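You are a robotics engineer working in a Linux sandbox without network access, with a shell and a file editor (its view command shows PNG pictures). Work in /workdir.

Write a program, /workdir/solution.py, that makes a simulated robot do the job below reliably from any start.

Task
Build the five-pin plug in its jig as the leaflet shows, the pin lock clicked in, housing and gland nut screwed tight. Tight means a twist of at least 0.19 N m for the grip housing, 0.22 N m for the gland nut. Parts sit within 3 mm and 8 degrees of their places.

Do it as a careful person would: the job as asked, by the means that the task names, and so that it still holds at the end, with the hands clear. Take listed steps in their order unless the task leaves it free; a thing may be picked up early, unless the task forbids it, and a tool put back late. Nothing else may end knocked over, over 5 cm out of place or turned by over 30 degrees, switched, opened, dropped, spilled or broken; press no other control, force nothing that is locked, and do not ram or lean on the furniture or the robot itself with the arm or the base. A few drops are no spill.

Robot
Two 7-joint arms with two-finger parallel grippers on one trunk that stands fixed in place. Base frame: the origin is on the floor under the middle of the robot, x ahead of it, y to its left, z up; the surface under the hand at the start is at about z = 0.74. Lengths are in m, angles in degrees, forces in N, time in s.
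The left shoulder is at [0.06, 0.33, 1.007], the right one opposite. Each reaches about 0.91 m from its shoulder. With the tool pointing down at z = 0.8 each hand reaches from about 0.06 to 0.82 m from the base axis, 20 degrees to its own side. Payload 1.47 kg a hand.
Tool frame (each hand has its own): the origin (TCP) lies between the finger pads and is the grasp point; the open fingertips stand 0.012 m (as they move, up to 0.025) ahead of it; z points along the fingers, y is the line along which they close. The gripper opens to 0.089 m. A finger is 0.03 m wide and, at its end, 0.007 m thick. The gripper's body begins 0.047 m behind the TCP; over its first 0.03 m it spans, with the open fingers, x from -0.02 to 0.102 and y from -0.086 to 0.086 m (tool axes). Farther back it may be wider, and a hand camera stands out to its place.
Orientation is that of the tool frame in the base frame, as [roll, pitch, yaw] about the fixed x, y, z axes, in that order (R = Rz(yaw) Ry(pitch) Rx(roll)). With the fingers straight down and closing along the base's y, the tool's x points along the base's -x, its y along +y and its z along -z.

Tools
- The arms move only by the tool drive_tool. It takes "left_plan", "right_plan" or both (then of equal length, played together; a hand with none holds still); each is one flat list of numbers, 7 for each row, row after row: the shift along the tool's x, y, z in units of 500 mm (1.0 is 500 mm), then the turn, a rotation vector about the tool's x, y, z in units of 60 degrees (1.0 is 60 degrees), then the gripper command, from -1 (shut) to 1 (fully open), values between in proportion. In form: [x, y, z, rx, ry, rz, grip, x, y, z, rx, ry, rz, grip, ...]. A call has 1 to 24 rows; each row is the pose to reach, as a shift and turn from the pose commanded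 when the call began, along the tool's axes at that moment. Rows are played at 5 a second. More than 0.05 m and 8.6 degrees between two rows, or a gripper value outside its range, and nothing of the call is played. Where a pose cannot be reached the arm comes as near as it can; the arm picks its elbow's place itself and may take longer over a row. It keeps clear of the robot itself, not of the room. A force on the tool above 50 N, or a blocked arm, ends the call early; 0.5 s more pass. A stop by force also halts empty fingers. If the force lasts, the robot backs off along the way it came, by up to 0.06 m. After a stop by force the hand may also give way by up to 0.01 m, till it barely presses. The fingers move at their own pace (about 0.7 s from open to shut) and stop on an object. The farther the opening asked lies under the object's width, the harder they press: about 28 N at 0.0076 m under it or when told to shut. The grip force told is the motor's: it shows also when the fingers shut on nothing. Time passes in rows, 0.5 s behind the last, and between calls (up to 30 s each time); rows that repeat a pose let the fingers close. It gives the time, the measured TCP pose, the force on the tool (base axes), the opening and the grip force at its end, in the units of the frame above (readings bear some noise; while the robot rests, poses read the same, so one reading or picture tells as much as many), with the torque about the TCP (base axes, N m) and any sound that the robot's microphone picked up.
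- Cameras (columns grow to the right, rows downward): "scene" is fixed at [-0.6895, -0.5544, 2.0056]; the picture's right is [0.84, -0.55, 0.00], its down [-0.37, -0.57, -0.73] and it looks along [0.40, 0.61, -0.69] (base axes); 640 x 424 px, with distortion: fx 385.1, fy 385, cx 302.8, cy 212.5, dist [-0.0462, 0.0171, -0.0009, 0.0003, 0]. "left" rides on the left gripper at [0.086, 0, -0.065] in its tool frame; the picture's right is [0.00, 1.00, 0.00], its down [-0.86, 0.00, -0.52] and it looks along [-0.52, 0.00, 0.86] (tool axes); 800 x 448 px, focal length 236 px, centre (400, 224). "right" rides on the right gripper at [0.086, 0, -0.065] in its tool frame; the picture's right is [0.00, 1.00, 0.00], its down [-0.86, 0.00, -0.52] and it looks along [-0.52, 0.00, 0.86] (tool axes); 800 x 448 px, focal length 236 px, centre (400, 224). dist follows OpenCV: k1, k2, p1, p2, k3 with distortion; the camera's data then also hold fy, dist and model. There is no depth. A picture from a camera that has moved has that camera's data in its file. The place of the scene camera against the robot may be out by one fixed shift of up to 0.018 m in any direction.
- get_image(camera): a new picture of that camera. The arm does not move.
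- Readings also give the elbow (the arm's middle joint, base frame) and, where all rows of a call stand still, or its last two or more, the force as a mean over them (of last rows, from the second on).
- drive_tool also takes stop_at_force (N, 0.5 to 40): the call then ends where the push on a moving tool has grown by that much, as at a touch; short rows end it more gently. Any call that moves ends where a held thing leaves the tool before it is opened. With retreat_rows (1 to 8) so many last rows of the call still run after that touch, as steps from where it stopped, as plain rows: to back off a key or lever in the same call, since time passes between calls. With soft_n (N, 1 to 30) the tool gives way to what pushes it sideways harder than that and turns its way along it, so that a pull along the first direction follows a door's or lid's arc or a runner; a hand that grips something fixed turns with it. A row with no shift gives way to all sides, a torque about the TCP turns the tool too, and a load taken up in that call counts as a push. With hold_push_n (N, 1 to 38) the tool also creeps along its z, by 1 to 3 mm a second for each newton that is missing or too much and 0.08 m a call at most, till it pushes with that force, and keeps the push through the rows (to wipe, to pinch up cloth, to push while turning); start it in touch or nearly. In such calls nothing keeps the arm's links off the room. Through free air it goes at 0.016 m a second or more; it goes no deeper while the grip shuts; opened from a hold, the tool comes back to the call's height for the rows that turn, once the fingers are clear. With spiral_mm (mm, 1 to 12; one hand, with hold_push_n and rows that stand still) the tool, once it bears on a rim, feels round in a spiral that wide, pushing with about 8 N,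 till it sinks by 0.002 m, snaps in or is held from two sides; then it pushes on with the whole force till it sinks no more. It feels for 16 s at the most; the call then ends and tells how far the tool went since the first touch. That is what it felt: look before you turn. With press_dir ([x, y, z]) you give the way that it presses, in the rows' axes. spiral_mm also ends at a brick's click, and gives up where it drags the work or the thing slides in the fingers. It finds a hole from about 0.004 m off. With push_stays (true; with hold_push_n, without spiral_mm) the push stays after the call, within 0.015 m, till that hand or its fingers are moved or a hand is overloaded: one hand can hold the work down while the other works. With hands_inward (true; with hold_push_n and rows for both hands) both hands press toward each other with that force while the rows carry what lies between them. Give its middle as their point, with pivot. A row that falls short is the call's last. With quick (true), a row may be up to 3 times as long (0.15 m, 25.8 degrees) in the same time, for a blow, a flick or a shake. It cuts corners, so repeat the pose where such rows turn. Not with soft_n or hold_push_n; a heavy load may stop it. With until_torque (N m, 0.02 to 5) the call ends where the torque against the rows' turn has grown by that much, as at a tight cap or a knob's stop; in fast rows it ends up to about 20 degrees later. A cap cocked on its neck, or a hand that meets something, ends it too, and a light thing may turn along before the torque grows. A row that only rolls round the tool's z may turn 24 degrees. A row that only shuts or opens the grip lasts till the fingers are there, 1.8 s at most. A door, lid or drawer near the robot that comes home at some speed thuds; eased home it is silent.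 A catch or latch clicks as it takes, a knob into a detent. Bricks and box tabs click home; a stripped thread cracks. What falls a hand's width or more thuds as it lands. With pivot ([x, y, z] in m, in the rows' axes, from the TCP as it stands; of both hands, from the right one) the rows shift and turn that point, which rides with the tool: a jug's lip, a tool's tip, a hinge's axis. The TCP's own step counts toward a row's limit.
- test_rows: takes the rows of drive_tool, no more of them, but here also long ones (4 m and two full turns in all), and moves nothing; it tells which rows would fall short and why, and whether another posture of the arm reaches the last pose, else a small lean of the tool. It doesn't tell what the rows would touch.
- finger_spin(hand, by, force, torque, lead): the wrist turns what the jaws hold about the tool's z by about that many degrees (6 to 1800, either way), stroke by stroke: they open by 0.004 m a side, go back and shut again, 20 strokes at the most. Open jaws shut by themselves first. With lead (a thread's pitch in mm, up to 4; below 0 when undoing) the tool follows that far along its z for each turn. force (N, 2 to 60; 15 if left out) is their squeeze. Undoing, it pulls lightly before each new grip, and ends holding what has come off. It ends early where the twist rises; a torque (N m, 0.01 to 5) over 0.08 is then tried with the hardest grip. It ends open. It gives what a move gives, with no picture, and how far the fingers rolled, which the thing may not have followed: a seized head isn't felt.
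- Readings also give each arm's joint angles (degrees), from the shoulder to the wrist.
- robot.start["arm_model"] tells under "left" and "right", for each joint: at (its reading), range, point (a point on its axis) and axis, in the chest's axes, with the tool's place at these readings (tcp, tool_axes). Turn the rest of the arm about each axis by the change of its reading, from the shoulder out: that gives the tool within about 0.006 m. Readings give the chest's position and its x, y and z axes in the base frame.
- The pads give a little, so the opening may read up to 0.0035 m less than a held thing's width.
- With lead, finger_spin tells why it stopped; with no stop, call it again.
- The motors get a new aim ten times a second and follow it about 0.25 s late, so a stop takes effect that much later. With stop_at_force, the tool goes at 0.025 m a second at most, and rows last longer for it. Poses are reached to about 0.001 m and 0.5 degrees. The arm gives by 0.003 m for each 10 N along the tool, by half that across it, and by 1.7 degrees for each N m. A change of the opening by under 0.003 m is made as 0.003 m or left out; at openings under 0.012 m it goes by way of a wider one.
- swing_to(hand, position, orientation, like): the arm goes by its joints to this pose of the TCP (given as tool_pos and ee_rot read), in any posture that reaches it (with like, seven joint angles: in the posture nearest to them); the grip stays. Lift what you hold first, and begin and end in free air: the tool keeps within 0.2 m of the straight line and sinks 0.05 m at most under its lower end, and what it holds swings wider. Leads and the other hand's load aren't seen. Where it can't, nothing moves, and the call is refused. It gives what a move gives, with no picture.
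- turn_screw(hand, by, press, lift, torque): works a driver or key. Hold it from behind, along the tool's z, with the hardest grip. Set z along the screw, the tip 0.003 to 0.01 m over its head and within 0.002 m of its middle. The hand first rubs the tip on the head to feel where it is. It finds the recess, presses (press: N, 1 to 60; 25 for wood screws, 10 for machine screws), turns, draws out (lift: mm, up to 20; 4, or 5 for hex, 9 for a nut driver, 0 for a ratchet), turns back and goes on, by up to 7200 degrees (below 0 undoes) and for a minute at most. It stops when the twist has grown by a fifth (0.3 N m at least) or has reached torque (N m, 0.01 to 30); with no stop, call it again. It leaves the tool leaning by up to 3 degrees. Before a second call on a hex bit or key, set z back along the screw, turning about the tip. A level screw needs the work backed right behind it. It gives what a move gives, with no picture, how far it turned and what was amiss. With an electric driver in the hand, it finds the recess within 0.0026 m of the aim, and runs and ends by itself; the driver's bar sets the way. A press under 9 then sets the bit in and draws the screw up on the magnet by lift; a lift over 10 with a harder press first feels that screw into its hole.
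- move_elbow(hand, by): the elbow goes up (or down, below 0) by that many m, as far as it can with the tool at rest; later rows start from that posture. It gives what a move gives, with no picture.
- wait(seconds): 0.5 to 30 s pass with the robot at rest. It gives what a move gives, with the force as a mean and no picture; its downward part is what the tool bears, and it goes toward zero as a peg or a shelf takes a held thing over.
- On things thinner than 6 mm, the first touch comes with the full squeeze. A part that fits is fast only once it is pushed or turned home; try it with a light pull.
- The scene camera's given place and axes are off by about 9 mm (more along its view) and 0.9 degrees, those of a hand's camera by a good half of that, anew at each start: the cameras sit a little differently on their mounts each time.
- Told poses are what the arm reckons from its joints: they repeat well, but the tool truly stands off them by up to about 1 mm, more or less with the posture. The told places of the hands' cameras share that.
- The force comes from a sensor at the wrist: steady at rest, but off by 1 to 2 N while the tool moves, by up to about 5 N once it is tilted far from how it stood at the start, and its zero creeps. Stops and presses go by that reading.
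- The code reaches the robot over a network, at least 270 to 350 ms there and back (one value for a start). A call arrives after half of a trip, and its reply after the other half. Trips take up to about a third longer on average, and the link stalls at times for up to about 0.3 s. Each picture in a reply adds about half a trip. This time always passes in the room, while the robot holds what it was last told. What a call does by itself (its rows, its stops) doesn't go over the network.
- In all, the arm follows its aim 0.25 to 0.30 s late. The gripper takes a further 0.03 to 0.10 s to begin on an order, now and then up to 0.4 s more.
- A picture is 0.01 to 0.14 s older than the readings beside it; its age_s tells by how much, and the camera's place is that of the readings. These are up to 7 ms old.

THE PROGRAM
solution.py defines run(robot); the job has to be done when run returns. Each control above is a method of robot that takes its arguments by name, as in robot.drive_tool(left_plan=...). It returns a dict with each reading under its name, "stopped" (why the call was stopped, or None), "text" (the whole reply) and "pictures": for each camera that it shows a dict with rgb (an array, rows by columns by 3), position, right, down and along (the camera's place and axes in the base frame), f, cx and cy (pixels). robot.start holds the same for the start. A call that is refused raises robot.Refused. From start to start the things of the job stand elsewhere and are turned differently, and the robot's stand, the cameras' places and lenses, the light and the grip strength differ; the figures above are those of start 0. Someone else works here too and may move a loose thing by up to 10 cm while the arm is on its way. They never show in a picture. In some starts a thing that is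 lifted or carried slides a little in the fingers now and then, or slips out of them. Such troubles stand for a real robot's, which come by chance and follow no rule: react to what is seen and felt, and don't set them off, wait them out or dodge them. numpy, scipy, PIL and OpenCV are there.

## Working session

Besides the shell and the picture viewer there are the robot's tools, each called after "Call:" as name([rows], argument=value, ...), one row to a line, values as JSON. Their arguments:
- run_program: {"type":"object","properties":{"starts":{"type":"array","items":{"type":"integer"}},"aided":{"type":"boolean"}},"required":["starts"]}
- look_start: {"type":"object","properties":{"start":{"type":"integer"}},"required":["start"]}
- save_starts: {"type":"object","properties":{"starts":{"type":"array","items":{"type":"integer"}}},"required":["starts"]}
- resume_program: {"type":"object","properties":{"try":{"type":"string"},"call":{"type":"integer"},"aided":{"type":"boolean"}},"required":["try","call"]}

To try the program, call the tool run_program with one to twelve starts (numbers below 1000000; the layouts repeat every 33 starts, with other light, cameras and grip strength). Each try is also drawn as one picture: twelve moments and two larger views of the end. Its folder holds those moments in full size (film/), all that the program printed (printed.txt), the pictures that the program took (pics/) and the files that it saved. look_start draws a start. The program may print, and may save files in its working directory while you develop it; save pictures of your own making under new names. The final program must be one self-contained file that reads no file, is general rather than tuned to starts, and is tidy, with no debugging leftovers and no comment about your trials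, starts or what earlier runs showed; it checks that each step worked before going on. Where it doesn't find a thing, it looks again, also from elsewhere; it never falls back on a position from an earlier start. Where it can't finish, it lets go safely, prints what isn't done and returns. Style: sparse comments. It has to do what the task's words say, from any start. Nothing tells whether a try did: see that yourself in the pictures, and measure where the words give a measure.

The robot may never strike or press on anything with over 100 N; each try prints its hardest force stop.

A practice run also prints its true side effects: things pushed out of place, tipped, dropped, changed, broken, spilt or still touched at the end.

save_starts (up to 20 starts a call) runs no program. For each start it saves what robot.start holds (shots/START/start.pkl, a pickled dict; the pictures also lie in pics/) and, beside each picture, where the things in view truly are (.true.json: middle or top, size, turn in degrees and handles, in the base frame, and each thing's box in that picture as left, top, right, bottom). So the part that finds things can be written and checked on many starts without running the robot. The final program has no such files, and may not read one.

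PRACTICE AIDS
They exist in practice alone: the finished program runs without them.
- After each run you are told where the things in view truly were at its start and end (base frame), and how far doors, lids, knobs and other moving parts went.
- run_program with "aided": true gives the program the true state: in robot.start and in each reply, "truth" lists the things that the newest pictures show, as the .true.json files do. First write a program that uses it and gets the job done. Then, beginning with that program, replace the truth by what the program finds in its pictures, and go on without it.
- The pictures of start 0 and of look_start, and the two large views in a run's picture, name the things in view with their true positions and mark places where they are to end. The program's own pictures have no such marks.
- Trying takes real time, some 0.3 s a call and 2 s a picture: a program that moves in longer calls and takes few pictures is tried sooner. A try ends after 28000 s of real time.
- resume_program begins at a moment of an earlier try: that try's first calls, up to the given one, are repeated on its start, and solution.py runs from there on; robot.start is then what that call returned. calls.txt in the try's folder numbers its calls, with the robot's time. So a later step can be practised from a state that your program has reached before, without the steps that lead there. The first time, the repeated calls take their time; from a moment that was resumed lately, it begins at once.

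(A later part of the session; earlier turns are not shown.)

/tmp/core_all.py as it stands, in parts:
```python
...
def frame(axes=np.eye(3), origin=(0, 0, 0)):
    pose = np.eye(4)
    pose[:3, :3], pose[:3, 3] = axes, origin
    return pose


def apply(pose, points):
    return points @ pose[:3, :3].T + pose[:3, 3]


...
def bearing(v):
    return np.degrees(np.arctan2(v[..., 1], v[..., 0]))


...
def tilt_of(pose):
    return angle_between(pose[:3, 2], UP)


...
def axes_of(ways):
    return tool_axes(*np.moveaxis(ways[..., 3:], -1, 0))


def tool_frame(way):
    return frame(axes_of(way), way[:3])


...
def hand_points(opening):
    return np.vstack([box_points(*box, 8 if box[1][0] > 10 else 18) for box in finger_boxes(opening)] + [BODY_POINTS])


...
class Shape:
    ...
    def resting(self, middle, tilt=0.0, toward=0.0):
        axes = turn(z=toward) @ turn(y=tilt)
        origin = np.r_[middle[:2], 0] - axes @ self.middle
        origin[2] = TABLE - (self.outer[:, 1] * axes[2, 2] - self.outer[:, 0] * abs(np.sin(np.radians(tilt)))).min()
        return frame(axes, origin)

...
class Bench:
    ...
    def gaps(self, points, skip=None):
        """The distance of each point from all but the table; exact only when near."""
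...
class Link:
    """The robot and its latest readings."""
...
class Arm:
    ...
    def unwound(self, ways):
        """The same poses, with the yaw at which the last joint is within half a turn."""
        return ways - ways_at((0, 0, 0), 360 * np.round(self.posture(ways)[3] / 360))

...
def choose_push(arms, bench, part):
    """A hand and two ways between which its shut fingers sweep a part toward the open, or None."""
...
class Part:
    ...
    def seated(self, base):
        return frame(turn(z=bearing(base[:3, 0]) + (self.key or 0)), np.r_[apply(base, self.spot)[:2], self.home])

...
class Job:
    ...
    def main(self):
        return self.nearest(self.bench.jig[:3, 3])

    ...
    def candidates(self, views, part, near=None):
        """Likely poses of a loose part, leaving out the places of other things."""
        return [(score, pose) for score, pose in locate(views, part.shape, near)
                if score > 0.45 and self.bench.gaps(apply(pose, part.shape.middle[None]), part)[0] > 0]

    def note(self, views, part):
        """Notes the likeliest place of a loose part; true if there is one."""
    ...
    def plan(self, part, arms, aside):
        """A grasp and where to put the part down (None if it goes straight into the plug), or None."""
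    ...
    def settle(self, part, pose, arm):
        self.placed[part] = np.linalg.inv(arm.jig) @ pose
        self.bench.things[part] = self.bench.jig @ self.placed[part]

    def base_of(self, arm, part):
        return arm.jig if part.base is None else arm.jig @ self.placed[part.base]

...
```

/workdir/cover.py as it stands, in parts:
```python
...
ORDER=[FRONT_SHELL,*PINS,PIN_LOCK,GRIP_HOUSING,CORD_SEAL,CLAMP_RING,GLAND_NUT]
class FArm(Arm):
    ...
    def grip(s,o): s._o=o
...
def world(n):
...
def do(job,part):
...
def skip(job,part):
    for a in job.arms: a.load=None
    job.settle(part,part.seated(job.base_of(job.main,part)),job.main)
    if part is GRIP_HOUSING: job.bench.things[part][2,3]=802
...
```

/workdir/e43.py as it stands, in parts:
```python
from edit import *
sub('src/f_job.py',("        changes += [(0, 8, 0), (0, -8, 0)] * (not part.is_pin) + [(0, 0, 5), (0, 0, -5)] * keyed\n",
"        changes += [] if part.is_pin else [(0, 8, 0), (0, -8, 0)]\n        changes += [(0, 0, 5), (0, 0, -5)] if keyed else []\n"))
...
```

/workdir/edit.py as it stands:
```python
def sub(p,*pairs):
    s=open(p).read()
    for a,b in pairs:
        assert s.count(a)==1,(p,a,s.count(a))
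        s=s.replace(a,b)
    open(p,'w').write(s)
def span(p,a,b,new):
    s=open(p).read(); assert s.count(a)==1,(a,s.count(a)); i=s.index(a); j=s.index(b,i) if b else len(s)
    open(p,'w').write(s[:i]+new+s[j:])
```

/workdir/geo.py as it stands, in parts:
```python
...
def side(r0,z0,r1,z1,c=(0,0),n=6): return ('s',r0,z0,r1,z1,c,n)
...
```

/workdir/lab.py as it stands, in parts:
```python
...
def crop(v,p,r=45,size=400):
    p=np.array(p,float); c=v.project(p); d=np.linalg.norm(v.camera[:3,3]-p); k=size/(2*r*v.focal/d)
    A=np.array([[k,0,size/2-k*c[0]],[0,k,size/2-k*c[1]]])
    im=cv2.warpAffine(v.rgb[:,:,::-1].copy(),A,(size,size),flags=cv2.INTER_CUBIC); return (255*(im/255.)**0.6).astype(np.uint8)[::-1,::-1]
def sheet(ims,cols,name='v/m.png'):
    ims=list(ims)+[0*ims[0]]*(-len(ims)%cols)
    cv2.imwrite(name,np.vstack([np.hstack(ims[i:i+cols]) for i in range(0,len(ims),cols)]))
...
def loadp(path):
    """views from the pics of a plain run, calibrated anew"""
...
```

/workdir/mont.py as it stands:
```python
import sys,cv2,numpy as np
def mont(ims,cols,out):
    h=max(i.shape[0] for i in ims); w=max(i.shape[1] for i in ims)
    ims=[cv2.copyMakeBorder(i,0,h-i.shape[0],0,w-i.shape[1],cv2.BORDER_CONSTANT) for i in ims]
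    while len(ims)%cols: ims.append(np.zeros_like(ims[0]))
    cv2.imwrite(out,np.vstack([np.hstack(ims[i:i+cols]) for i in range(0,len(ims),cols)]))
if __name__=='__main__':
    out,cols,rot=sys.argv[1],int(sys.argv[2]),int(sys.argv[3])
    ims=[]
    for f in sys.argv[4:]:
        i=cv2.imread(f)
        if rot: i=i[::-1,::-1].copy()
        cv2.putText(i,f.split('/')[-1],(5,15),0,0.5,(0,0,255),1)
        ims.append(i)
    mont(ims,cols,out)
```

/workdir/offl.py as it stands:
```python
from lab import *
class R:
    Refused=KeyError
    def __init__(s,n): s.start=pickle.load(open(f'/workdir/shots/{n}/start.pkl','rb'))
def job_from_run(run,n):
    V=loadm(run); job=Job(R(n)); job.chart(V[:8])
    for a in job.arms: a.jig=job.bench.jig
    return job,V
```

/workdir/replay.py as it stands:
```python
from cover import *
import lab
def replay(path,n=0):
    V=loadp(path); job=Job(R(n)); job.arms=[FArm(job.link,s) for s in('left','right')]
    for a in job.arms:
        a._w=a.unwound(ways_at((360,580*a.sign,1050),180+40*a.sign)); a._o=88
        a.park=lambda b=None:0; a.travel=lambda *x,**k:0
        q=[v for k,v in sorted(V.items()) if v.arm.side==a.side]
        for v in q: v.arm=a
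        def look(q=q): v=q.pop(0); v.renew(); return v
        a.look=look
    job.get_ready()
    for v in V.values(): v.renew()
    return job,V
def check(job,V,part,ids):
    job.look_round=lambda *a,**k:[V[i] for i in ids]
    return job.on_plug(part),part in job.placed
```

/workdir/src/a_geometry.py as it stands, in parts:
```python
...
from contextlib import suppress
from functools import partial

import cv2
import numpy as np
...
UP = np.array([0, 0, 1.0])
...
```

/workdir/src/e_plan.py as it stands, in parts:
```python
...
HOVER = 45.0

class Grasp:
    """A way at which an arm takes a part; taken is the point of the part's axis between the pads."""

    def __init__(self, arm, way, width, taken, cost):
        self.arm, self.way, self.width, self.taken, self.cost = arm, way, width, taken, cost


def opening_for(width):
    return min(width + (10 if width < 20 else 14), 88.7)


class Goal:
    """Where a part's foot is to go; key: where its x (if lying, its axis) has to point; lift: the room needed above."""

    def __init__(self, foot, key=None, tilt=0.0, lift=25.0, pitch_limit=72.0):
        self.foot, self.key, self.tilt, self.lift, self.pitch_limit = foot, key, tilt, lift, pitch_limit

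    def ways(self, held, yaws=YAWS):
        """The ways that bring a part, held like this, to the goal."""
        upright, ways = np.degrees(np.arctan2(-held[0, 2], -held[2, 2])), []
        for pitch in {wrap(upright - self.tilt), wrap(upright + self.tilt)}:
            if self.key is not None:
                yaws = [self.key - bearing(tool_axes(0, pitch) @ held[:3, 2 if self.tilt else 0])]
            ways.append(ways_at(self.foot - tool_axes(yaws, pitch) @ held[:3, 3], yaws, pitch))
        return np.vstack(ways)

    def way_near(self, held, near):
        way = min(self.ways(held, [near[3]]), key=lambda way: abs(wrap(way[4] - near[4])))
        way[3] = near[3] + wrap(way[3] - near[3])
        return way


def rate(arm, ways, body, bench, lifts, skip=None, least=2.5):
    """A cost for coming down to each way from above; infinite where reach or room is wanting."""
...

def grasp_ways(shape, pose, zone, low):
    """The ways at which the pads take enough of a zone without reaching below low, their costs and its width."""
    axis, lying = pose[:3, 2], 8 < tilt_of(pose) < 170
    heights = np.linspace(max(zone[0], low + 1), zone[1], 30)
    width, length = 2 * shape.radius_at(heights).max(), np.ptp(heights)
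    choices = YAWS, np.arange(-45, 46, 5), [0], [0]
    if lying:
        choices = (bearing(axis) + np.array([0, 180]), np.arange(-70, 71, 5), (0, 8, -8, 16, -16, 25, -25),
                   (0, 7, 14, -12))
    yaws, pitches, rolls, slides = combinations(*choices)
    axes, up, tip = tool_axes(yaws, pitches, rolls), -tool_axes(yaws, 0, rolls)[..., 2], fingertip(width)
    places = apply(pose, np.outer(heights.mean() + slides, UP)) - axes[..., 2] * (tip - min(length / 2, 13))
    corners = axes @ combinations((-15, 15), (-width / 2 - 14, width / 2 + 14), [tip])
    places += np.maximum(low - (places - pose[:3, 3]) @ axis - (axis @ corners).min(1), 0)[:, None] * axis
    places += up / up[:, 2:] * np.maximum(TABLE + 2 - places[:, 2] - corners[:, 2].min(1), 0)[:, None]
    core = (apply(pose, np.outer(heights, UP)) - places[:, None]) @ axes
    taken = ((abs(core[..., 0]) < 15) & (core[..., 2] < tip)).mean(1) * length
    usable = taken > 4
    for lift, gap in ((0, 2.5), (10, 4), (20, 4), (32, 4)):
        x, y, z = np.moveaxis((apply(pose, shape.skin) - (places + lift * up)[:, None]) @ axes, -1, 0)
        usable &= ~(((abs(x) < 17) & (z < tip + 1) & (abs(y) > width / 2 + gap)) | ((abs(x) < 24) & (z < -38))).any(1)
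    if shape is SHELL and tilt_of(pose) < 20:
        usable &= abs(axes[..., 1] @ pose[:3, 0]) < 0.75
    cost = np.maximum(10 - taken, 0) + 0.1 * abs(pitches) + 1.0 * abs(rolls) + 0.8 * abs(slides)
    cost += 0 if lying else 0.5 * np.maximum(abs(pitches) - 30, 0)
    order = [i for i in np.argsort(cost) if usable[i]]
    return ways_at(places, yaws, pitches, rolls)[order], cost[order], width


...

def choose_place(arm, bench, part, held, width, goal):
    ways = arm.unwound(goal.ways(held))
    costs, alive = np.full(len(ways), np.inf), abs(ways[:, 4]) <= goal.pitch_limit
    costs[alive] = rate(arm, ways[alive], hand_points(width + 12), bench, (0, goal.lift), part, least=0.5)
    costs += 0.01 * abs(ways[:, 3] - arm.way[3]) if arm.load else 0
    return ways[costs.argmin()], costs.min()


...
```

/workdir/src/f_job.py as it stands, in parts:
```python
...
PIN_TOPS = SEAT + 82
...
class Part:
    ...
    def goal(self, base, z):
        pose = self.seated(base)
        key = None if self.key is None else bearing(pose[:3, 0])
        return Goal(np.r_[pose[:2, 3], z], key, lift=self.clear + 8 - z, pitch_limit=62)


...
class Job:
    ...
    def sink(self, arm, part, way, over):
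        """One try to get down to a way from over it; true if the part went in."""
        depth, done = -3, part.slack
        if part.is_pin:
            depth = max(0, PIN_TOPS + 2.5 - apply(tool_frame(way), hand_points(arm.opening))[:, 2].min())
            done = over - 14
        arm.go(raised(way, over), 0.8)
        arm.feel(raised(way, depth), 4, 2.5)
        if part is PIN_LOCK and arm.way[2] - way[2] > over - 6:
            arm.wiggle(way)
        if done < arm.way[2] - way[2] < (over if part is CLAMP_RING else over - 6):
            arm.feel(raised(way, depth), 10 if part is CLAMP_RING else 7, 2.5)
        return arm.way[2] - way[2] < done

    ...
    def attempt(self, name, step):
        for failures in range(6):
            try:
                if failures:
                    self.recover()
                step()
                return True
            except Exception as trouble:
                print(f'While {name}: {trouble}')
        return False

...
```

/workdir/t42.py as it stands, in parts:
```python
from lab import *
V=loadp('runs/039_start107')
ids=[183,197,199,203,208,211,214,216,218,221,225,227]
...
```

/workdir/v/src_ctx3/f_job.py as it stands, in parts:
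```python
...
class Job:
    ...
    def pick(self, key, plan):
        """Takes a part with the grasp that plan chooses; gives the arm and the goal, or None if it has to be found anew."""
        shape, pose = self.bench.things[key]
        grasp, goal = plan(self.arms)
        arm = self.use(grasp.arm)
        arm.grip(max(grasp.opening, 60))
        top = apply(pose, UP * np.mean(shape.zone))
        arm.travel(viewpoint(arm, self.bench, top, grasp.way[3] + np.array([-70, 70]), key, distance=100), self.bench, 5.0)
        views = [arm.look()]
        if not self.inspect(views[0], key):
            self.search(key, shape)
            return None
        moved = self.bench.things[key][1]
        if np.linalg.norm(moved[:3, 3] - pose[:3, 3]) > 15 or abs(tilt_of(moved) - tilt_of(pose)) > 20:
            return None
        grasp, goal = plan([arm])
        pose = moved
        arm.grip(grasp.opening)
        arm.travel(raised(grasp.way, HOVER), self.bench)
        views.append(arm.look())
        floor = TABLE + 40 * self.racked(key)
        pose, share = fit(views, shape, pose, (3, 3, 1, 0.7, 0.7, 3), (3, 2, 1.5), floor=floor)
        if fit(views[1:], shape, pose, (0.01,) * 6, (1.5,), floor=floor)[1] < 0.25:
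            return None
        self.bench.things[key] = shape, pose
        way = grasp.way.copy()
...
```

View /workdir/v/m.png

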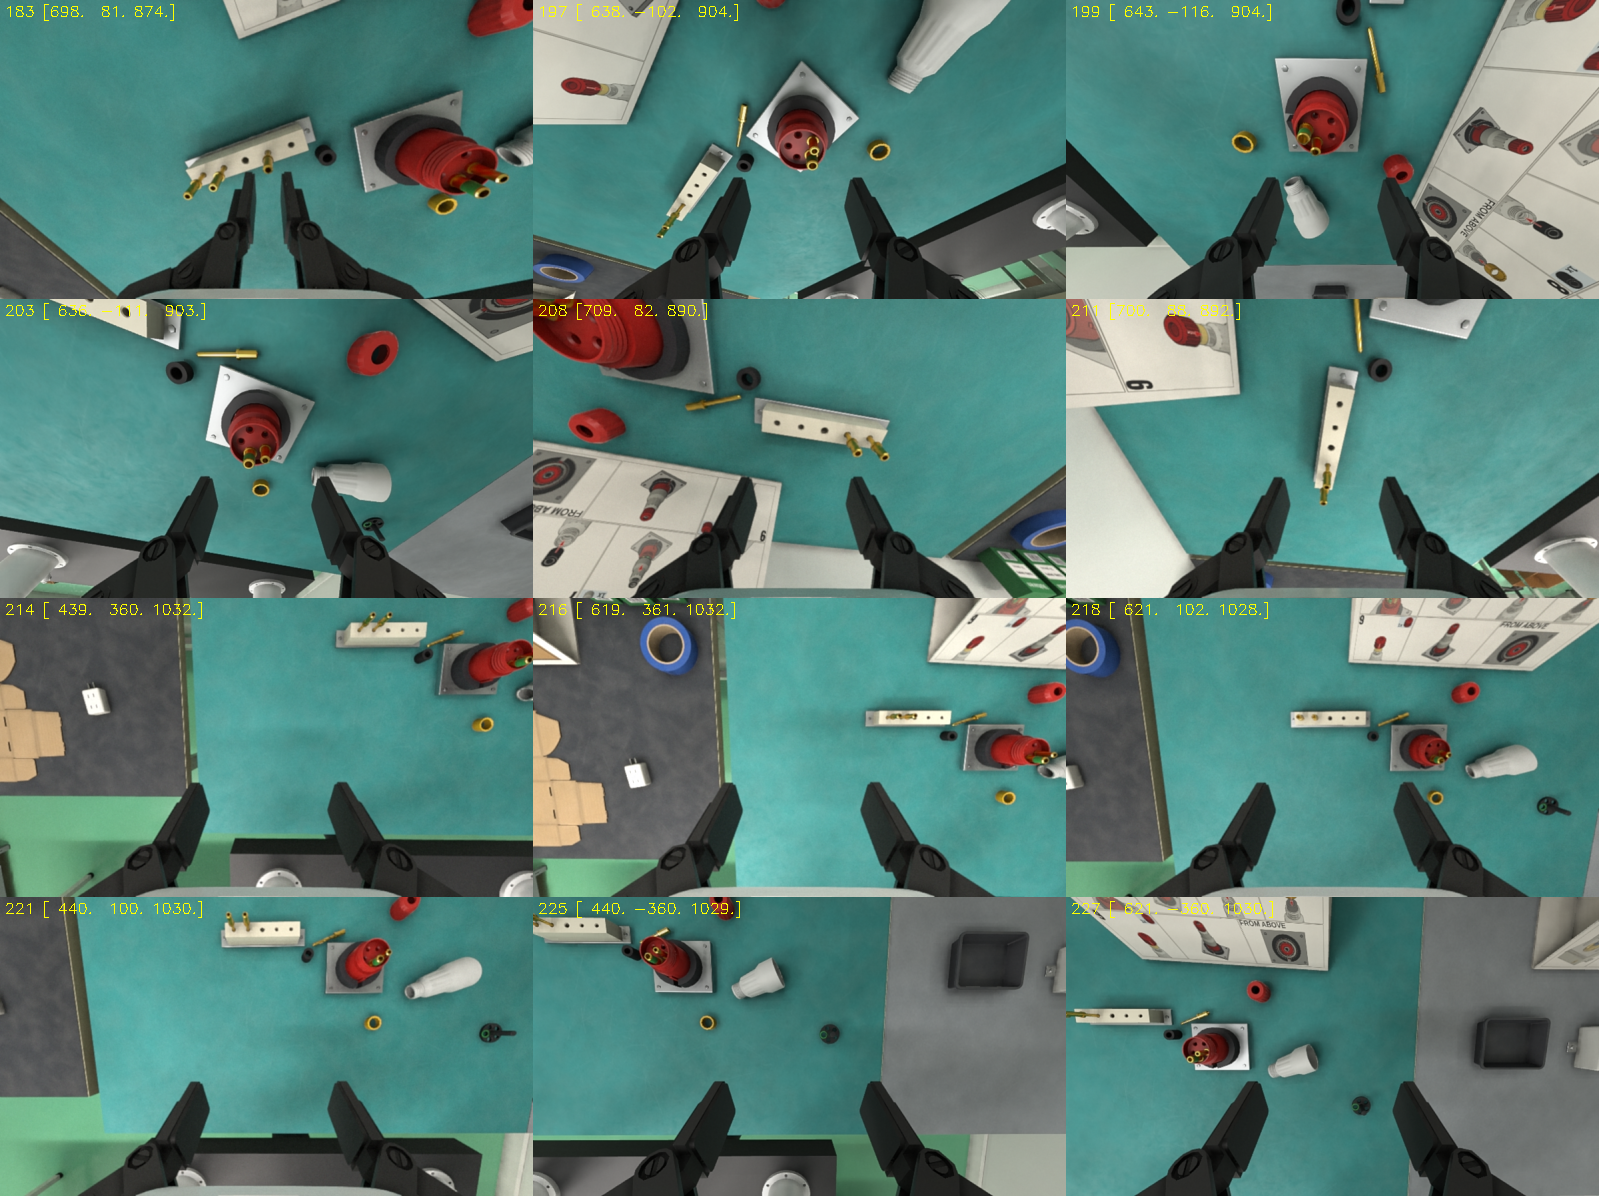

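```bash
cd /workdir; cat cover.py | head -50; cat > t43.py <<'EOF'
from replay import *
job,V=replay('runs/039_start107')
ids=sorted(V); print([ (i,V[i].arm.side[0]) for i in ids if i>230])
pickle.dump(0,open('/dev/null','wb'))
print(job.bench.jig[:3,3],job.bench.rack[:3,3],job.bench.leaflet[:3,3])
for p,q in job.bench.things.items(): print(p.name,np.round(q[:3,3]),round(tilt_of(q)))
part=PINS[2]
for k in range(3): job.bench.things.pop(PINS[k])
job.settle(FRONT_SHELL,FRONT_SHELL.seated(job.main.jig),job.main)
for k in range(2): job.settle(PINS[k],PINS[k].seated(job.base_of(job.main,PINS[k])),job.main)
job.bench.things[PINS[3]]=job.bench.rack@frame(origin=(0,30,6)); job.bench.things[PINS[4]]=job.bench.rack@frame(origin=(0,60,6))
views=[V[i] for i in (214,216,218,221,225,227,229,231)]
for s,p in job.candidates(views,part)[:5]: print(round(s,2),np.round(apply(p,PIN.middle),1),round(bearing(p[:3,2])),round(tilt_of(p)))
job.note(views,part); print('gap',job.bench.gaps(apply(job.bench.things[part],PIN.skin),part).min())
t=time.time(); c=job.plan(part,job.arms,False); print(c and (c[0].arm.side,c[0].way,c[0].cost,c[1] and c[1].foot),time.time()-t)
print(choose_push(job.arms,job.bench,part))
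EOF
python3 t43.py
```

```text
"""offline planner coverage"""
from offl import *
import types
ORDER=[FRONT_SHELL,*PINS,PIN_LOCK,GRIP_HOUSING,CORD_SEAL,CLAMP_RING,GLAND_NUT]
class FArm(Arm):
    way=property(lambda s:s._w.copy()); opening=property(lambda s:s._o)
    pose=property(lambda s:tool_frame(s._w) if hasattr(s,'_w') else np.eye(4))
    def go(s,g,*a,**k): s._w=np.array(g,float)
    def grip(s,o): s._o=o
    def park(s,bench=None):
        if not s.parked: s.travel(s.unwound(ways_at((360,580*s.sign,1050),180+40*s.sign)),bench); s.parked=True
def world(n):
    T=json.load(open(sorted(glob.glob(f'shots/{n}/pics/*scene*.true.json'))[0]))['things']
    for f in glob.glob(f'shots/{n}/pics/*.true.json'): T+=[t for t in json.load(open(f))['things'] if t['name'] not in [u['name'] for u in T]]
    D={t['name']:t for t in T}; job=Job(R(n)); job.arms=[FArm(job.link,s) for s in('left','right')]
    rack=frame(origin=np.r_[np.array(D['green-banded earth pin']['centre'][:2])*1e3,740]); jig=frame(origin=rack[:3,3]-[70,210,0])
    far=max(np.array(D[p.name]['centre'])[0]*1e3+p.shape.radius for p in LOOSE if p.name in D)
    if 'leaflet' in D: t=D['leaflet']; lf=frame(turn(z=t['yaw']+90),[t['centre'][0]*1e3-96,t['centre'][1]*1e3,740])
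    else: lf=frame(origin=[max(far+25,jig[0,3]+170),jig[1,3]-20,740])
    job.bench=Bench(jig,rack,lf)
    for a in job.arms: a.jig=jig; a._w=a.unwound(ways_at((360,580*a.sign,1050),180+40*a.sign)); a._o=88; a.parked=True
    m=BenchMap.__new__(BenchMap); x,y=np.meshgrid(np.arange(220,1060,4.),np.arange(-760,760,4.),indexing='ij'); m.grid=np.stack([x,y,0*x+740],-1)
    m.bare=((job.bench.clearance(ways_at(m.grid.reshape(-1,3)+3*UP),np.zeros((1,3)))[0].reshape(x.shape)>0)&(x>300)&(y>-560)&(x<lf[0,3]+50)).astype(np.float32); job.map=m
    for p,s in zip(PINS,(2,0,1,3,4)): job.bench.things[p]=rack@frame(origin=(0,30*s-60,6))
    for p in LOOSE:
        if p.name in D: job.bench.things[p]=true_pose(D[p.name])
    return job
def do(job,part):
    trail=[]
    def pick(p,grasp,aside):
        arm=job.use(grasp.arm); B=job.bench; pose=B.things[p]; arm.grip(max(opening_for(grasp.width),60))
        arm.travel(viewpoint(arm,B,apply(pose,grasp.taken),grasp.way[3]+np.array([-70,70]),p,distance=100),B)
        grasp,goal=job.plan(p,[arm],aside); arm.grip(opening_for(grasp.width)); arm.travel(raised(grasp.way,HOVER),B)
        arm.load=p,np.linalg.inv(tool_frame(grasp.way))@pose; arm.go(raised(grasp.way,45 if job.racked(p) else 30)); arm.grip(grasp.width); del B.things[p]
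        trail.append(f"{'' if p is part else p.name}{arm.side[0]}{grasp.way[4]:.0f}{'R%.0f'%grasp.way[5] if grasp.way[5] else ''}{'' if grasp.taken[2]==np.mean(p.shape.zone) else 'z'}")
        return arm,goal
    def put_down(arm,goals):
        p,held=arm.load; g=goals[0]; way,c=choose_place(arm,job.bench,p,held,arm.opening,g); assert np.isfinite(c)
        arm.travel(raised(way,25),job.bench); pose=tool_frame(way)@held; arm.load=None; arm.grip(arm.opening+12)
        job.bench.things[p]=p.shape.resting(apply(pose,p.shape.middle),g.tilt,bearing(pose[:3,2] if g.tilt else pose[:3,0])); job.set_down.add(p)
        arm.go(way-45*np.r_[tool_axes(*way[3:5])[:,2],0*way[3:]]); trail[-1]+=f'>{g.tilt:.0f}'
    def insert(arm,p):
        way,c=choose_place(arm,job.bench,p,arm.load[1],arm.opening,p.goal(job.base_of(arm,p),p.lowest)); assert np.isfinite(c)
        arm.travel(raised(way,p.clear+12-p.lowest),job.bench); arm.load=None; job.settle(p,p.seated(job.base_of(arm,p)),arm); trail[-1]+=f'@{way[4]:.0f}'
        arm.go(way-25*np.r_[tool_axes(*way[3:5])[:,2],0*way[3:]])
        arm.look=lambda:0; job.main.look=lambda:0; job.look_round(job.main,apply(job.bench.things[p],UP*(p.shape.height-5)),skip=p)
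    job.pick,job.put_down,job.insert=pick,put_down,insert; job.on_plug=lambda *a,**k:True; job.inspect=lambda *a:True
    for a in job.arms: a.look=lambda:0
    def room(p):
        trail.append('ROOM'); raise Trouble('push' if choose_push(job.arms,job.bench,p) else 'nopush')
[(231, 'r'), (235, 'r'), (238, 'r'), (243, 'r'), (245, 'r'), (248, 'r'), (254, 'l'), (256, 'l'), (259, 'l'), (261, 'l'), (264, 'l'), (266, 'l'), (271, 'r'), (273, 'r'), (275, 'r'), (277, 'r'), (281, 'r'), (284, 'r'), (289, 'r'), (291, 'r'), (294, 'r'), (300, 'l'), (302, 'l'), (305, 'l'), (307, 'l'), (309, 'l'), (311, 'l'), (315, 'r'), (317, 'r'), (320, 'r'), (322, 'r'), (326, 'r'), (331, 'r'), (333, 'r'), (336, 'r'), (341, 'l'), (344, 'l'), (347, 'l'), (349, 'l'), (351, 'l'), (353, 'l'), (358, 'r'), (360, 'r'), (362, 'r'), (365, 'r'), (368, 'r'), (371, 'r'), (376, 'r'), (378, 'r'), (381, 'r'), (386, 'l'), (388, 'l'), (392, 'l'), (394, 'l'), (396, 'l'), (398, 'l'), (402, 'r'), (404, 'r'), (406, 'r'), (408, 'r'), (411, 'r'), (414, 'r'), (424, 'r'), (449, 'r'), (483, 'r'), (521, 'r')]
[630.45 -99.56 739.87] [704. 112. 740.] [ 817.04 -142.59  740.  ]
earth pin [704.  52. 746.] 0
brass pin [704.  82. 746.] 0
brass pin [704. 112. 746.] 0
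brass pin [704. 142. 746.] 0
brass pin [704. 172. 746.] 0
front shell [481. -53. 740.] 0
pin lock [ 482. -435.  740.] 0
grip housing [ 611. -319.  775.] 99
cord seal [661.  11. 740.] 0
clamp ring [ 505. -151.  740.] 0
gland nut [ 758. -197.  740.] 0
0.69 [697.5 -40.7 745.3] -68 86
0.68 [696.  -38.  745.3] -68 86
0.47 [701.6 -50.5 745.3] 112 86
gap 7.353282479332088
('right', array([712.15, -77.07, 770.67, -68.  , -35.  ,   0.  ]), np.float64(93.58301621595578), None) 0.25513553619384766
None
```

```bash
cd /workdir; cat > t42.py <<'EOF'
from lab import *
V=loadp('runs/039_start107')
ids=[235,411,414,424,449,483,521]
ims=[]
for i in ids[:3]: ims.append(crop(V[i],[697,-40,745],70,450).copy())
for i in ids[3:]: ims.append(crop(V[i],apply(V[i].tool,np.array([15,0,40.])),70,450).copy())
for i,im in zip(ids,ims): cv2.putText(im,f'{i} {np.round(V[i].tool[:3,3])} {np.round(V[i].tool[:3,2],2)}',(4,16),0,0.5,(0,255,255),1)
sheet(ims,4)
EOF
python3 t42.py
```

```text
(no output)
```

View /workdir/v/m.png

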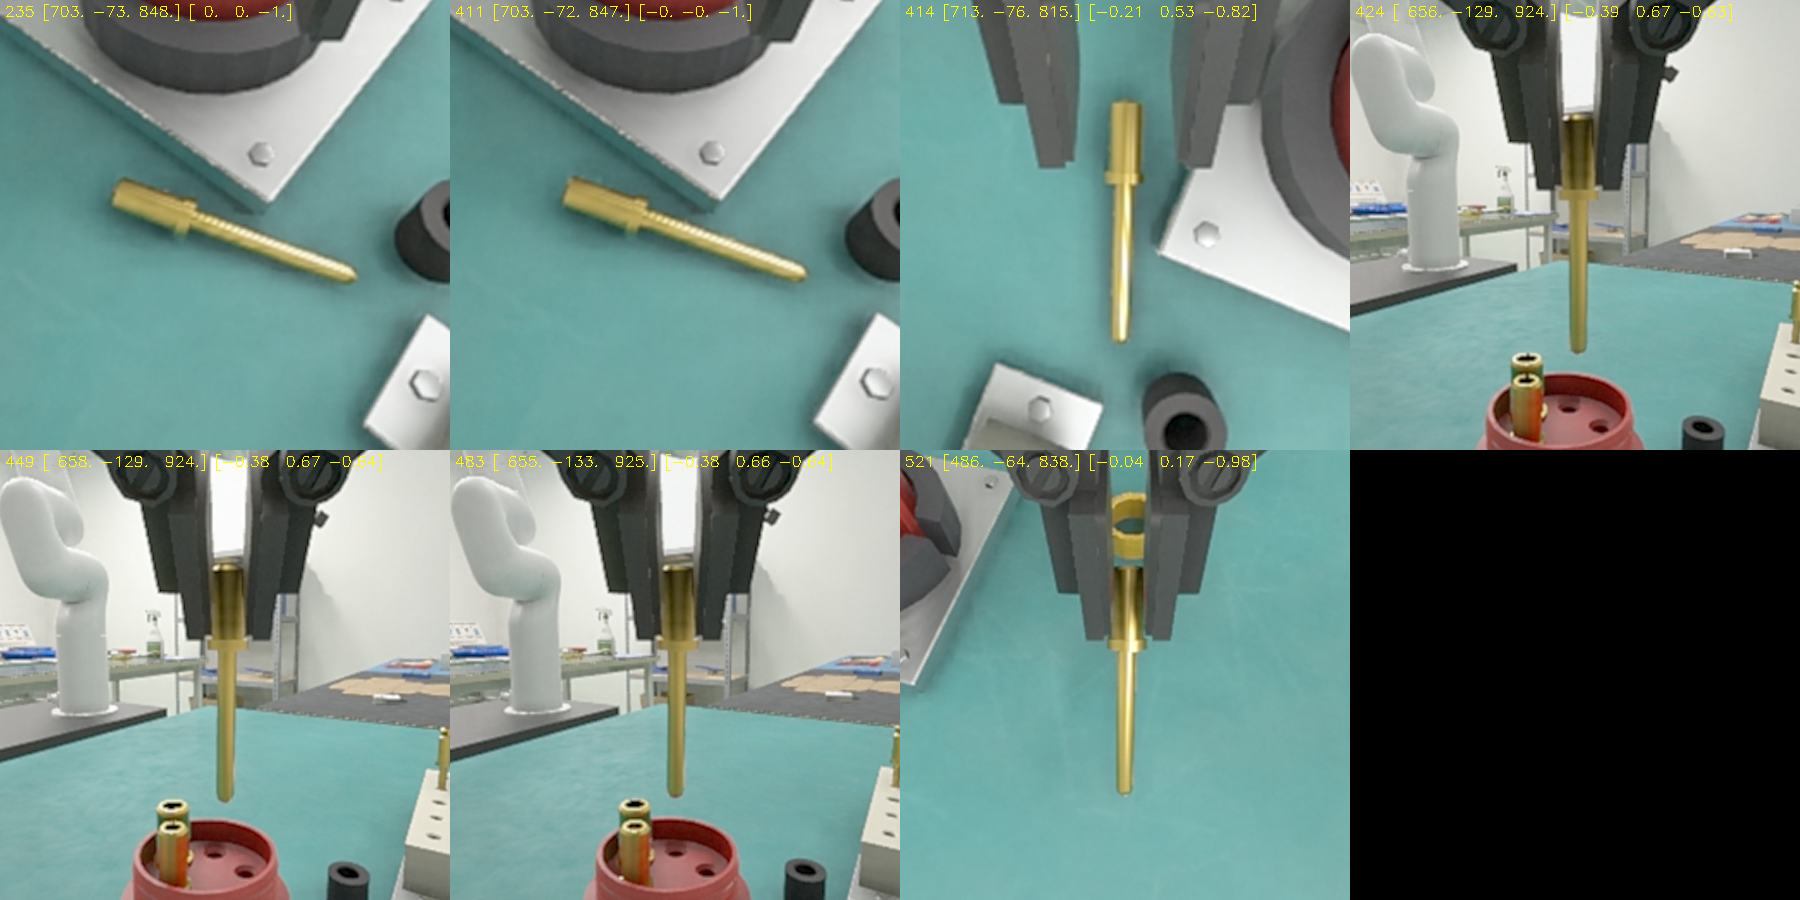

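```bash
cd /workdir; grep get_image runs/039_start107/calls.txt | tail -7; cat > solution.py <<'EOF'
import pickle
def run(robot):
    r=robot.get_image(camera='right')
    s=robot.wait(seconds=0.5)
    pickle.dump((dict(r),dict(s),dict(robot.start)),open('probe.pkl','wb'))
    print([t for t in r['truth'] if 'pin' in t['name'] and t['centre'][2]>0.79], s['right_tool_pos'], s['right_ee_rot'], s['right_width'], list(robot.start))
EOF
```

```text
356 804.6 s get_image
359 812.3 s get_image
362 817.8 s get_image
371 837.5 s get_image
395 866.5 s get_image
429 907.9 s get_image
465 958.5 s get_image
```

Call:
resume_program(try="runs/039_start107", call=371, aided=true)

```text
start 107: the program ran to its end; ended at 840 s after 2 calls; force stops 0; side effects: plug pin3 is still touched; picture: runs/041_start107/film.png
truly, at the start (base frame, m): front shell middle [0.48, -0.052, 0.774], turned -173.0 degrees; brass pin middle [0.7, 0.17, 0.783], turned -90.0 degrees; brass pin middle [0.7, 0.14, 0.783], turned -90.0 degrees; green-banded earth pin middle [0.7, 0.11, 0.785], turned -90.0 degrees; brass pin middle [0.7, 0.08, 0.783], turned -90.0 degrees; brass pin middle [0.7, 0.05, 0.783], turned -90.0 degrees; cord seal middle [0.659, 0.009, 0.75], turned -37.0 degrees; clamp ring middle [0.506, -0.15, 0.747], turned 162.0 degrees; pin lock middle [0.481, -0.437, 0.76], turned -173.0 degrees; grip housing middle [0.592, -0.27, 0.766], turned 111.0 degrees; gland nut middle [0.756, -0.197, 0.756], turned 36.0 degrees; two-way adapter middle [0.568, 0.771, 0.749], turned 10.0 degrees
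truly, at the end (base frame, m): front shell middle [0.628, -0.1, 0.786], turned -89.0 degrees; brass pin middle [0.7, 0.17, 0.783], turned -90.0 degrees; brass pin middle [0.7, 0.14, 0.783], turned -90.0 degrees; green-banded earth pin middle [0.615, -0.1, 0.794], turned -64.0 degrees; brass pin middle [0.643, -0.109, 0.882], turned -104.0 degrees; brass pin middle [0.626, -0.115, 0.797], turned -39.0 degrees; cord seal middle [0.659, 0.009, 0.75], turned -37.0 degrees; clamp ring middle [0.506, -0.15, 0.747], turned 162.0 degrees; pin lock middle [0.481, -0.437, 0.76], turned -173.0 degrees; grip housing middle [0.592, -0.27, 0.766], turned 111.0 degrees; gland nut middle [0.756, -0.197, 0.756], turned 36.0 degrees; leaflet middle [0.914, -0.148, 0.873], turned -93.0 degrees; two-way adapter middle [0.568, 0.771, 0.749], turned 10.0 degrees
[{'name': 'green-banded earth pin', 'centre': [0.615, -0.1, 0.794], 'size': [0.015, 0.015, 0.079], 'yaw': -64.0, 'tilt': 0, 'foot_top_z': [0.755, 0.834]}, {'name': 'brass pin', 'centre': [0.643, -0.109, 0.882], 'size': [0.013, 0.013, 0.074], 'yaw': -104.0, 'tilt': 3, 'foot_top_z': [0.844, 0.919]}, {'name': 'brass pin', 'centre': [0.626, -0.115, 0.797], 'size': [0.013, 0.013, 0.074], 'yaw': -39.0, 'tilt': 0, 'foot_top_z': [0.76, 0.834]}] [0.6552, -0.1289, 0.9243] [179.8, 51.0, -60.1] 0.0095 ['stopped', 'text', 'time', 'left_tool_pos', 'left_ee_rot', 'left_force', 'left_moment', 'left_width', 'left_grip_force', 'left_joint angles', 'left_elbow', 'right_tool_pos', 'right_ee_rot', 'right_force', 'right_moment', 'right_width', 'right_grip_force', 'right_joint angles', 'right_elbow', 'chest position', 'chest axes', 'taken', 'truth', 'pictures', 'arm_model']
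```

```bash
cd /workdir; cat > e45.py <<'EOF'
from edit import *
sub('src/f_job.py',("""            depth = max(0, PIN_TOPS + 2.5 - apply(tool_frame(way), hand_points(arm.opening))[:, 2].min())
            done = over - 14
""","""            hand = hand_points(arm.opening) @ axes_of(way).T
            fingertips = way[2] + hand[np.hypot(*hand[:, :2].T) < 50, 2].min()
            depth, done = max(0, PIN_TOPS + 2.5 - fingertips), over - 14
"""))
EOF
PYTHONPATH=. python3 e45.py; ls cover*; sed -n 50,80p cover.py; cat cover2.py cover3.py 2>/dev/null | head -90
```

```text
cover.py
cover2.py
cover3.py
        trail.append('ROOM'); raise Trouble('push' if choose_push(job.arms,job.bench,p) else 'nopush')
    job.make_room=room
    try:
        for _ in range(6):
            if part in job.placed: return True,trail
            job.move(part) or job.make_room(part)
    except Trouble as e: trail.append(str(e))
    return False,trail
def skip(job,part):
    for a in job.arms: a.load=None
    job.settle(part,part.seated(job.base_of(job.main,part)),job.main)
    if part is GRIP_HOUSING: job.bench.things[part][2,3]=802
if __name__=='__main__':
  for n in eval(sys.argv[1]):
    job=world(n); out=[]; t=time.time()
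    for p in ORDER:
        if p in job.bench.things:
            ok,tr=do(job,p)
            if not ok or len(tr)>2 or 'z' in ''.join(tr): out.append(f"{p.name} {'' if ok else 'FAIL'} {' '.join(tr)}")
        else: out.append(p.name+' unseen')
        skip(job,p)
    print(n,round(time.time()-t),out,flush=True)
from cover import *
rng=np.random.default_rng(int(sys.argv[1])); N=int(sys.argv[2]); bad=0
for it in range(N):
    n=int(rng.integers(33)); job=world(n); k=rng.choice([0,1,3,5,6,7,7,8,9,10]); part=ORDER[k]
    for p in ORDER[:k]: skip(job,p)
    if part not in job.bench.things: continue
    o=job.bench.things.pop(part); c=apply(o,part.shape.middle); drop=part.is_pin or rng.random()<0.6
    while True:
        if drop: f=rng.random(); spot=c*f+(1-f)*job.bench.jig[:3,3]+np.r_[rng.normal(0,50,2),0]; tilt=rng.choice(part.shape.rests)
        else: spot=c+heading(rng.uniform(0,360))*rng.uniform(40,100); tilt=part.shape.rests[0]
        pose=part.shape.resting(spot,tilt,rng.uniform(0,360))
        if job.bench.clearance(ways_at(apply(pose,part.shape.skin)),np.zeros((1,3)))[0].min()>0.5 and spot[0]<800: break
    job.bench.things[part]=pose; t=time.time()
    ok,tr=do(job,part); bad+=not ok
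    if not ok or time.time()-t>15: print(n,part.name,'drop' if drop else 'move',np.round(spot[:2]),'jig',job.bench.jig[:2,3],tilt,round(bearing(pose[:3,2])),ok,tr,round(time.time()-t),flush=True)
print('bad',bad,'of',N)
from cover import *
rng=np.random.default_rng(int(sys.argv[1])); N=int(sys.argv[2]); bad=0
for it in range(N):
    n=int(rng.integers(33)); job=world(n); k=rng.choice([1,2,3,4,5]); part=ORDER[k]
    for p in ORDER[:k]: skip(job,p)
    o=job.bench.things.pop(part); j=job.bench.jig[:3,3]
    while True:
        a=rng.uniform(0,360); R=turn(z=a+180+rng.uniform(-25,25))@turn(y=105)
        if it%2: c=j+28*heading(a)+84*UP
        else:
            R=turn(z=a+180+rng.uniform(-45,45))@turn(y=rng.choice([72,78])) if it%4 else turn(z=a+rng.uniform(-45,45))@turn(y=107)
            c=j+rng.uniform(60,95)*heading(a)+rng.uniform(11,15)*UP
        pose=frame(R,c-R@part.shape.middle); g=job.bench.gaps(apply(pose,part.shape.skin))
        if it%2 or -1<g.min()<1.5: break
    job.bench.things[part]=pose; t=time.time()
    ok,tr=do(job,part); bad+=not ok
    print(n,part.name,'rim' if it%2 else 'plate',np.round(c-j),round(tilt_of(pose)),round(bearing(pose[:3,2])),ok,tr,round(time.time()-t),flush=True)
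print('bad',bad,'of',N)
```

```bash
cd /workdir; cat > cover4.py <<'EOF'
from cover import *
def case(seed):
    rng=np.random.default_rng(seed)
    n=int(rng.integers(33)); job=world(n); k=int(rng.choice([1,2,3,4,5])); part=ORDER[k]
    for p in ORDER[:k]: skip(job,p)
    o=job.bench.things.pop(part); c=apply(o,part.shape.middle)
    while True:
        f=rng.random(); spot=c*f+(1-f)*job.bench.jig[:3,3]+np.r_[rng.normal(0,45,2),0]
        pose=part.shape.resting(spot,86,rng.uniform(0,360))
        if job.bench.gaps(apply(pose,part.shape.skin)).min()>0.3 and spot[0]<810: break
    job.bench.things[part]=pose
    return n,job,part,pose
if __name__=='__main__':
  res=[]
  for seed in eval(sys.argv[1]):
    n,job,part,pose=case(seed); t=time.time(); gap=job.bench.gaps(apply(pose,part.shape.skin),part).min()
    ok,tr=do(job,part); res.append((seed,'ok' if ok else tr[-1]))
    if not ok and len(sys.argv)>2: print(seed,n,np.round((apply(pose,part.shape.middle)-job.bench.jig[:3,3])[:2]),'jig',job.bench.jig[:2,3],round(bearing(pose[:3,2])),'gap %.1f'%gap,tr,round(time.time()-t),flush=True)
  import collections; D=collections.defaultdict(list)
  for s,r in res: D[r].append(s)
  print({k:(len(v),v if k!='ok' else '') for k,v in D.items()})
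EOF
export OMP_NUM_THREADS=1; (timeout 560 python3 cover4.py "range(0,70)" v > v/c4a.txt &  timeout 560 python3 cover4.py "range(70,140)" v > v/c4b.txt; wait); cat v/c4a.txt v/c4b.txt
```

```text
2 27 [ 36. 144.] jig [630. 100.] 99 gap 6.2 ['ROOM', 'push'] 10
23 1 [46. 89.] jig [630.   0.] 23 gap 4.1 ['ROOM', 'push'] 7
35 3 [ 84. 102.] jig [ 630. -100.] 35 gap 3.0 ['ROOM', 'push'] 7
{'ok': (67, ''), 'push': (3, [2, 23, 35])}
77 1 [70. 26.] jig [630.   0.] 75 gap 3.0 ['ROOM', 'push'] 11
92 14 [-15.  74.] jig [630.   0.] 179 gap 2.8 ['ROOM', 'push'] 11
94 1 [ 25. 126.] jig [630.   0.] 119 gap 3.9 ['ROOM', 'nopush'] 6
99 31 [19. 75.] jig [630.   0.] 168 gap 0.5 ['ROOM', 'push'] 10
103 18 [ 31. 233.] jig [630. 100.] 91 gap 13.5 ['ROOM', 'push'] 13
114 5 [108. 208.] jig [630.   0.] 79 gap 9.0 ['ROOM', 'push'] 6
{'ok': (64, ''), 'push': (5, [77, 92, 99, 103, 114]), 'nopush': (1, [94])}
```

```bash
cd /workdir; cat exp3.py; grep -n "opening_for\|Grasp(" src/*.py
```

```text
"""fault injection: every part is let go once in its first carry"""
from devrun import *
import devrun,os
def patch(job,spy,log):
    rng=np.random.default_rng(); due={}; clock={}; pending=[]
    oc=Link.call
    def call(s,control,**kw):
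        for a in job.arms:
            k=a.side+'_plan'
            if k in kw and a.load and 'stop_at_force' not in kw:
                p=a.load[0]; rows=np.array(kw[k]).reshape(-1,7)
                if p not in due: due[p]=rng.uniform(1.2,6); clock[p]=0
                i=int((due[p]-clock[p])/0.2); clock[p]+=0.2*len(rows)+1.0
                if i<len(rows):
                    i=max(i,0); rows=np.vstack([rows,rows[-1:],rows[-1:]])[:i+2]; rows[i:,6]=min(1,(a.opening+9)/44.35-1); kw[k]=list(map(float,rows.ravel())); due[p]=1e9
                    r=oc(s,control,**kw); log('!!! INJECT',p.name,np.round(a.way[:3]-job.bench.jig[:3,3])); pending[:]=[p]; return r
        r=oc(s,control,**kw)
        if control=='get_image' and pending:
            p=pending[0]
            for t in r.get('truth') or []:
                if t['name']==p.name.replace('earth','green-banded earth'):
                    c=np.array(t['centre'])*1e3-job.bench.jig[:3,3]
                    if p in PINS[1:] and t['tilt']<3 and (abs(c[2]-43)<2 or abs(c[2]-57)<2): continue
                    log('!!! LANDED',p.name,np.round(c),'tilt',t['tilt'],'yaw',t['yaw'],f'#{len(spy.log)-1}'); pending.clear(); break
        return r
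    Link.call=call
    oa=Job.attempt
    def attempt(s,name,step):
        ok=oa(s,name,step)
        if not ok: log('!!! GAVE UP',name)
        if not ok and 'pin' in name and 'lock' not in name:
            with suppress(Trouble): s.recover()
            return True
        return ok
    Job.attempt=attempt
def run(robot): devrun.run(robot,patch)
src/e_plan.py:16:def opening_for(width):
src/e_plan.py:84:    shape, best = part.shape, Grasp(None, None, None, None, np.inf)
src/e_plan.py:88:        fitness, body, known = fitness + 15 * (zone != shape.zone), hand_points(opening_for(width)), {}
src/e_plan.py:103:                    best = Grasp(arm, way, width, UP * np.mean(zone), cost + known[kind])
src/f_job.py:319:        arm.grip(max(opening_for(grasp.width), 60))
src/f_job.py:328:        arm.grip(opening_for(grasp.width))
```

```bash
cd /workdir; cat > e46.py <<'EOF'
from edit import *
P='src/e_plan.py'; J='src/f_job.py'
span(P,"class Grasp:","class Goal:",'''class Grasp(NamedTuple):
    """A way at which an arm takes a part; taken is the point of the part's axis between the pads."""
    arm: Arm
    way: np.ndarray
    width: float
    opening: float
    taken: np.ndarray
    cost: float


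''')
span(P,"    shape, best = part.shape, Grasp(","def choose_place",'''    shape, best, limit = part.shape, None, np.inf
    low = shape.low if final else -99 if goal.tilt else 2
    for tight, zone in itertools.product((False, True), [shape.zone] + ([] if final else shape.other_zones)):
        if tight and best:
            break
        all_ways, fitness, width = grasp_ways(shape, pose, zone, low)
        opening, least = (width + 5, 1.0) if tight else (width + (10 if width < 20 else 14), 2.5)
        fitness, body, known = fitness + 15 * (zone != shape.zone) + 30 * tight, hand_points(opening), {}
        for start, arm in itertools.product(range(0, len(fitness), 120), arms):
            if fitness[start] >= limit:
                break
            ways = arm.unwound(all_ways[start:start + 120])
            costs = fitness[start:start + 120] + rate(arm, ways, body, bench, (0, 20, HOVER), part, least)
            for cost, way in sorted(zip(costs, ways), key=first):
                if cost >= limit:
                    break
                held = np.linalg.inv(tool_frame(way)) @ pose
                kind = arm, *np.round(held[[0, 2], 2], 1), *way[3 if goal.key is not None else 4:]
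                if kind not in known:
                    there, more = choose_place(arm, bench, part, held, width, goal)
                    known[kind] = more + (1.0 if final else 0.1) * abs(there[4])
                if cost + known[kind] < limit:
                    limit = cost + known[kind]
                    best = Grasp(arm, way, width, opening, UP * np.mean(zone), limit)
    return best


''')
sub(J,("max(opening_for(grasp.width), 60)","max(grasp.opening, 60)"),("arm.grip(opening_for(grasp.width))","arm.grip(grasp.opening)"),
("for failures in range(6):","for failures in range(8):"))
sub('src/a_geometry.py',("from functools import partial\n","from functools import partial\nfrom typing import NamedTuple\n"))
sub('cover.py',("max(opening_for(grasp.width),60)","max(grasp.opening,60)"),("arm.grip(opening_for(grasp.width))","arm.grip(grasp.opening)"),
("""{'' if grasp.taken[2]""","""{'T' if grasp.opening<grasp.width+6 else ''}{'' if grasp.taken[2]"""))
EOF
PYTHONPATH=. python3 e46.py; cat >> t43.py <<'EOF'
p0=job.bench.things[part].copy(); rng=np.random.default_rng(0)
for k in range(8):
    job.bench.things[part]=frame(origin=np.r_[rng.normal(0,1.5,2),0]+[-1.5,0,0])@p0
    c=job.plan(part,job.arms,False); print(np.round(job.bench.things[part][:2,3]-p0[:2,3],1),c and (c[0].arm.side,c[0].way,round(c[0].cost),c[0].opening,c[1] and c[1].foot))
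EOF
export OMP_NUM_THREADS=1; python3 t43.py | tail -9 & python3 cover4.py "[2,23,35,77,92,94,99,103,114]" v; wait
```

```text
None
[-1.3 -0.2] ('right', array([709.36, -82.36, 770.73, -68.  , -55.  ,   8.  ]), 113, np.float64(15.0), None)
[-0.5  0.2] ('right', array([710.13, -82.01, 770.73, -68.  , -55.  ,   8.  ]), 111, np.float64(15.0), None)
[-2.3  0.5] ('right', array([708.36, -81.62, 770.73, -68.  , -55.  ,   8.  ]), 115, np.float64(15.0), None)
[0.5 1.4] ('right', array([712.6 , -75.65, 770.67, -68.  , -35.  ,   0.  ]), 93, np.float64(20.0), None)
[-2.6 -1.9] ('right', array([707.66, -83.27, 771.62, -68.  , -50.  ,   8.  ]), 116, np.float64(15.0), None)
[-2.4  0.1] ('right', array([707.78, -81.31, 771.62, -68.  , -50.  ,   8.  ]), 116, np.float64(15.0), None)
[-5.  -0.3] None
[-3.4 -1.1] ('right', array([709.22, -79.26, 770.41, -68.  , -40.  ,   0.  ]), 121, np.float64(15.0), None)
92 14 [-15.  74.] jig [630.   0.] 179 gap 2.8 ['ROOM', 'push'] 18
{'ok': (8, ''), 'push': (1, [92])}
```

```bash
cd /workdir; cat > e47.py <<'EOF'
from edit import *
P='src/e_plan.py'
sub(P,("def grasp_ways(shape, pose, zone, low):","def grasp_ways(shape, pose, zone, low, tight):"),
("    for lift, gap in ((0, 2.5), (10, 4), (20, 4), (32, 4)):\n","    for lift in (0, 10, 20, 32):\n        gap = 2 if tight else 4 if lift else 2.5\n"),
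("grasp_ways(shape, pose, zone, low)\n","grasp_ways(shape, pose, zone, low, tight)\n"))
EOF
PYTHONPATH=. python3 e47.py; cat > exp7.py <<'EOF'
"""pin drops only"""
from devrun import *
import devrun,exp3
def patch(job,spy,log):
    exp3.patch(job,spy,log)
    os_=Job.steps
    Job.steps=lambda s:os_(s)[:8]
    oc=Link.call
def run(robot): devrun.run(robot,patch)
EOF
sed -i "s/if p not in due: due\[p\]=rng.uniform(1.2,6); clock\[p\]=0/if p not in due: due[p]=rng.uniform(1.2,6) if p is not FRONT_SHELL or not ONLY_PINS else 1e9; clock[p]=0/; s/^import devrun,os/import devrun,os\nONLY_PINS=False/" exp3.py; sed -i 's/^def patch/exp3.ONLY_PINS=True\ndef patch/' exp7.py; printf "import sys; sys.path.insert(0,'/workdir')\nfrom exp7 import run\n" > solution.py; OMP_NUM_THREADS=1 python3 cover4.py "[2,94]" v
```

```text
{'ok': (2, '')}
```

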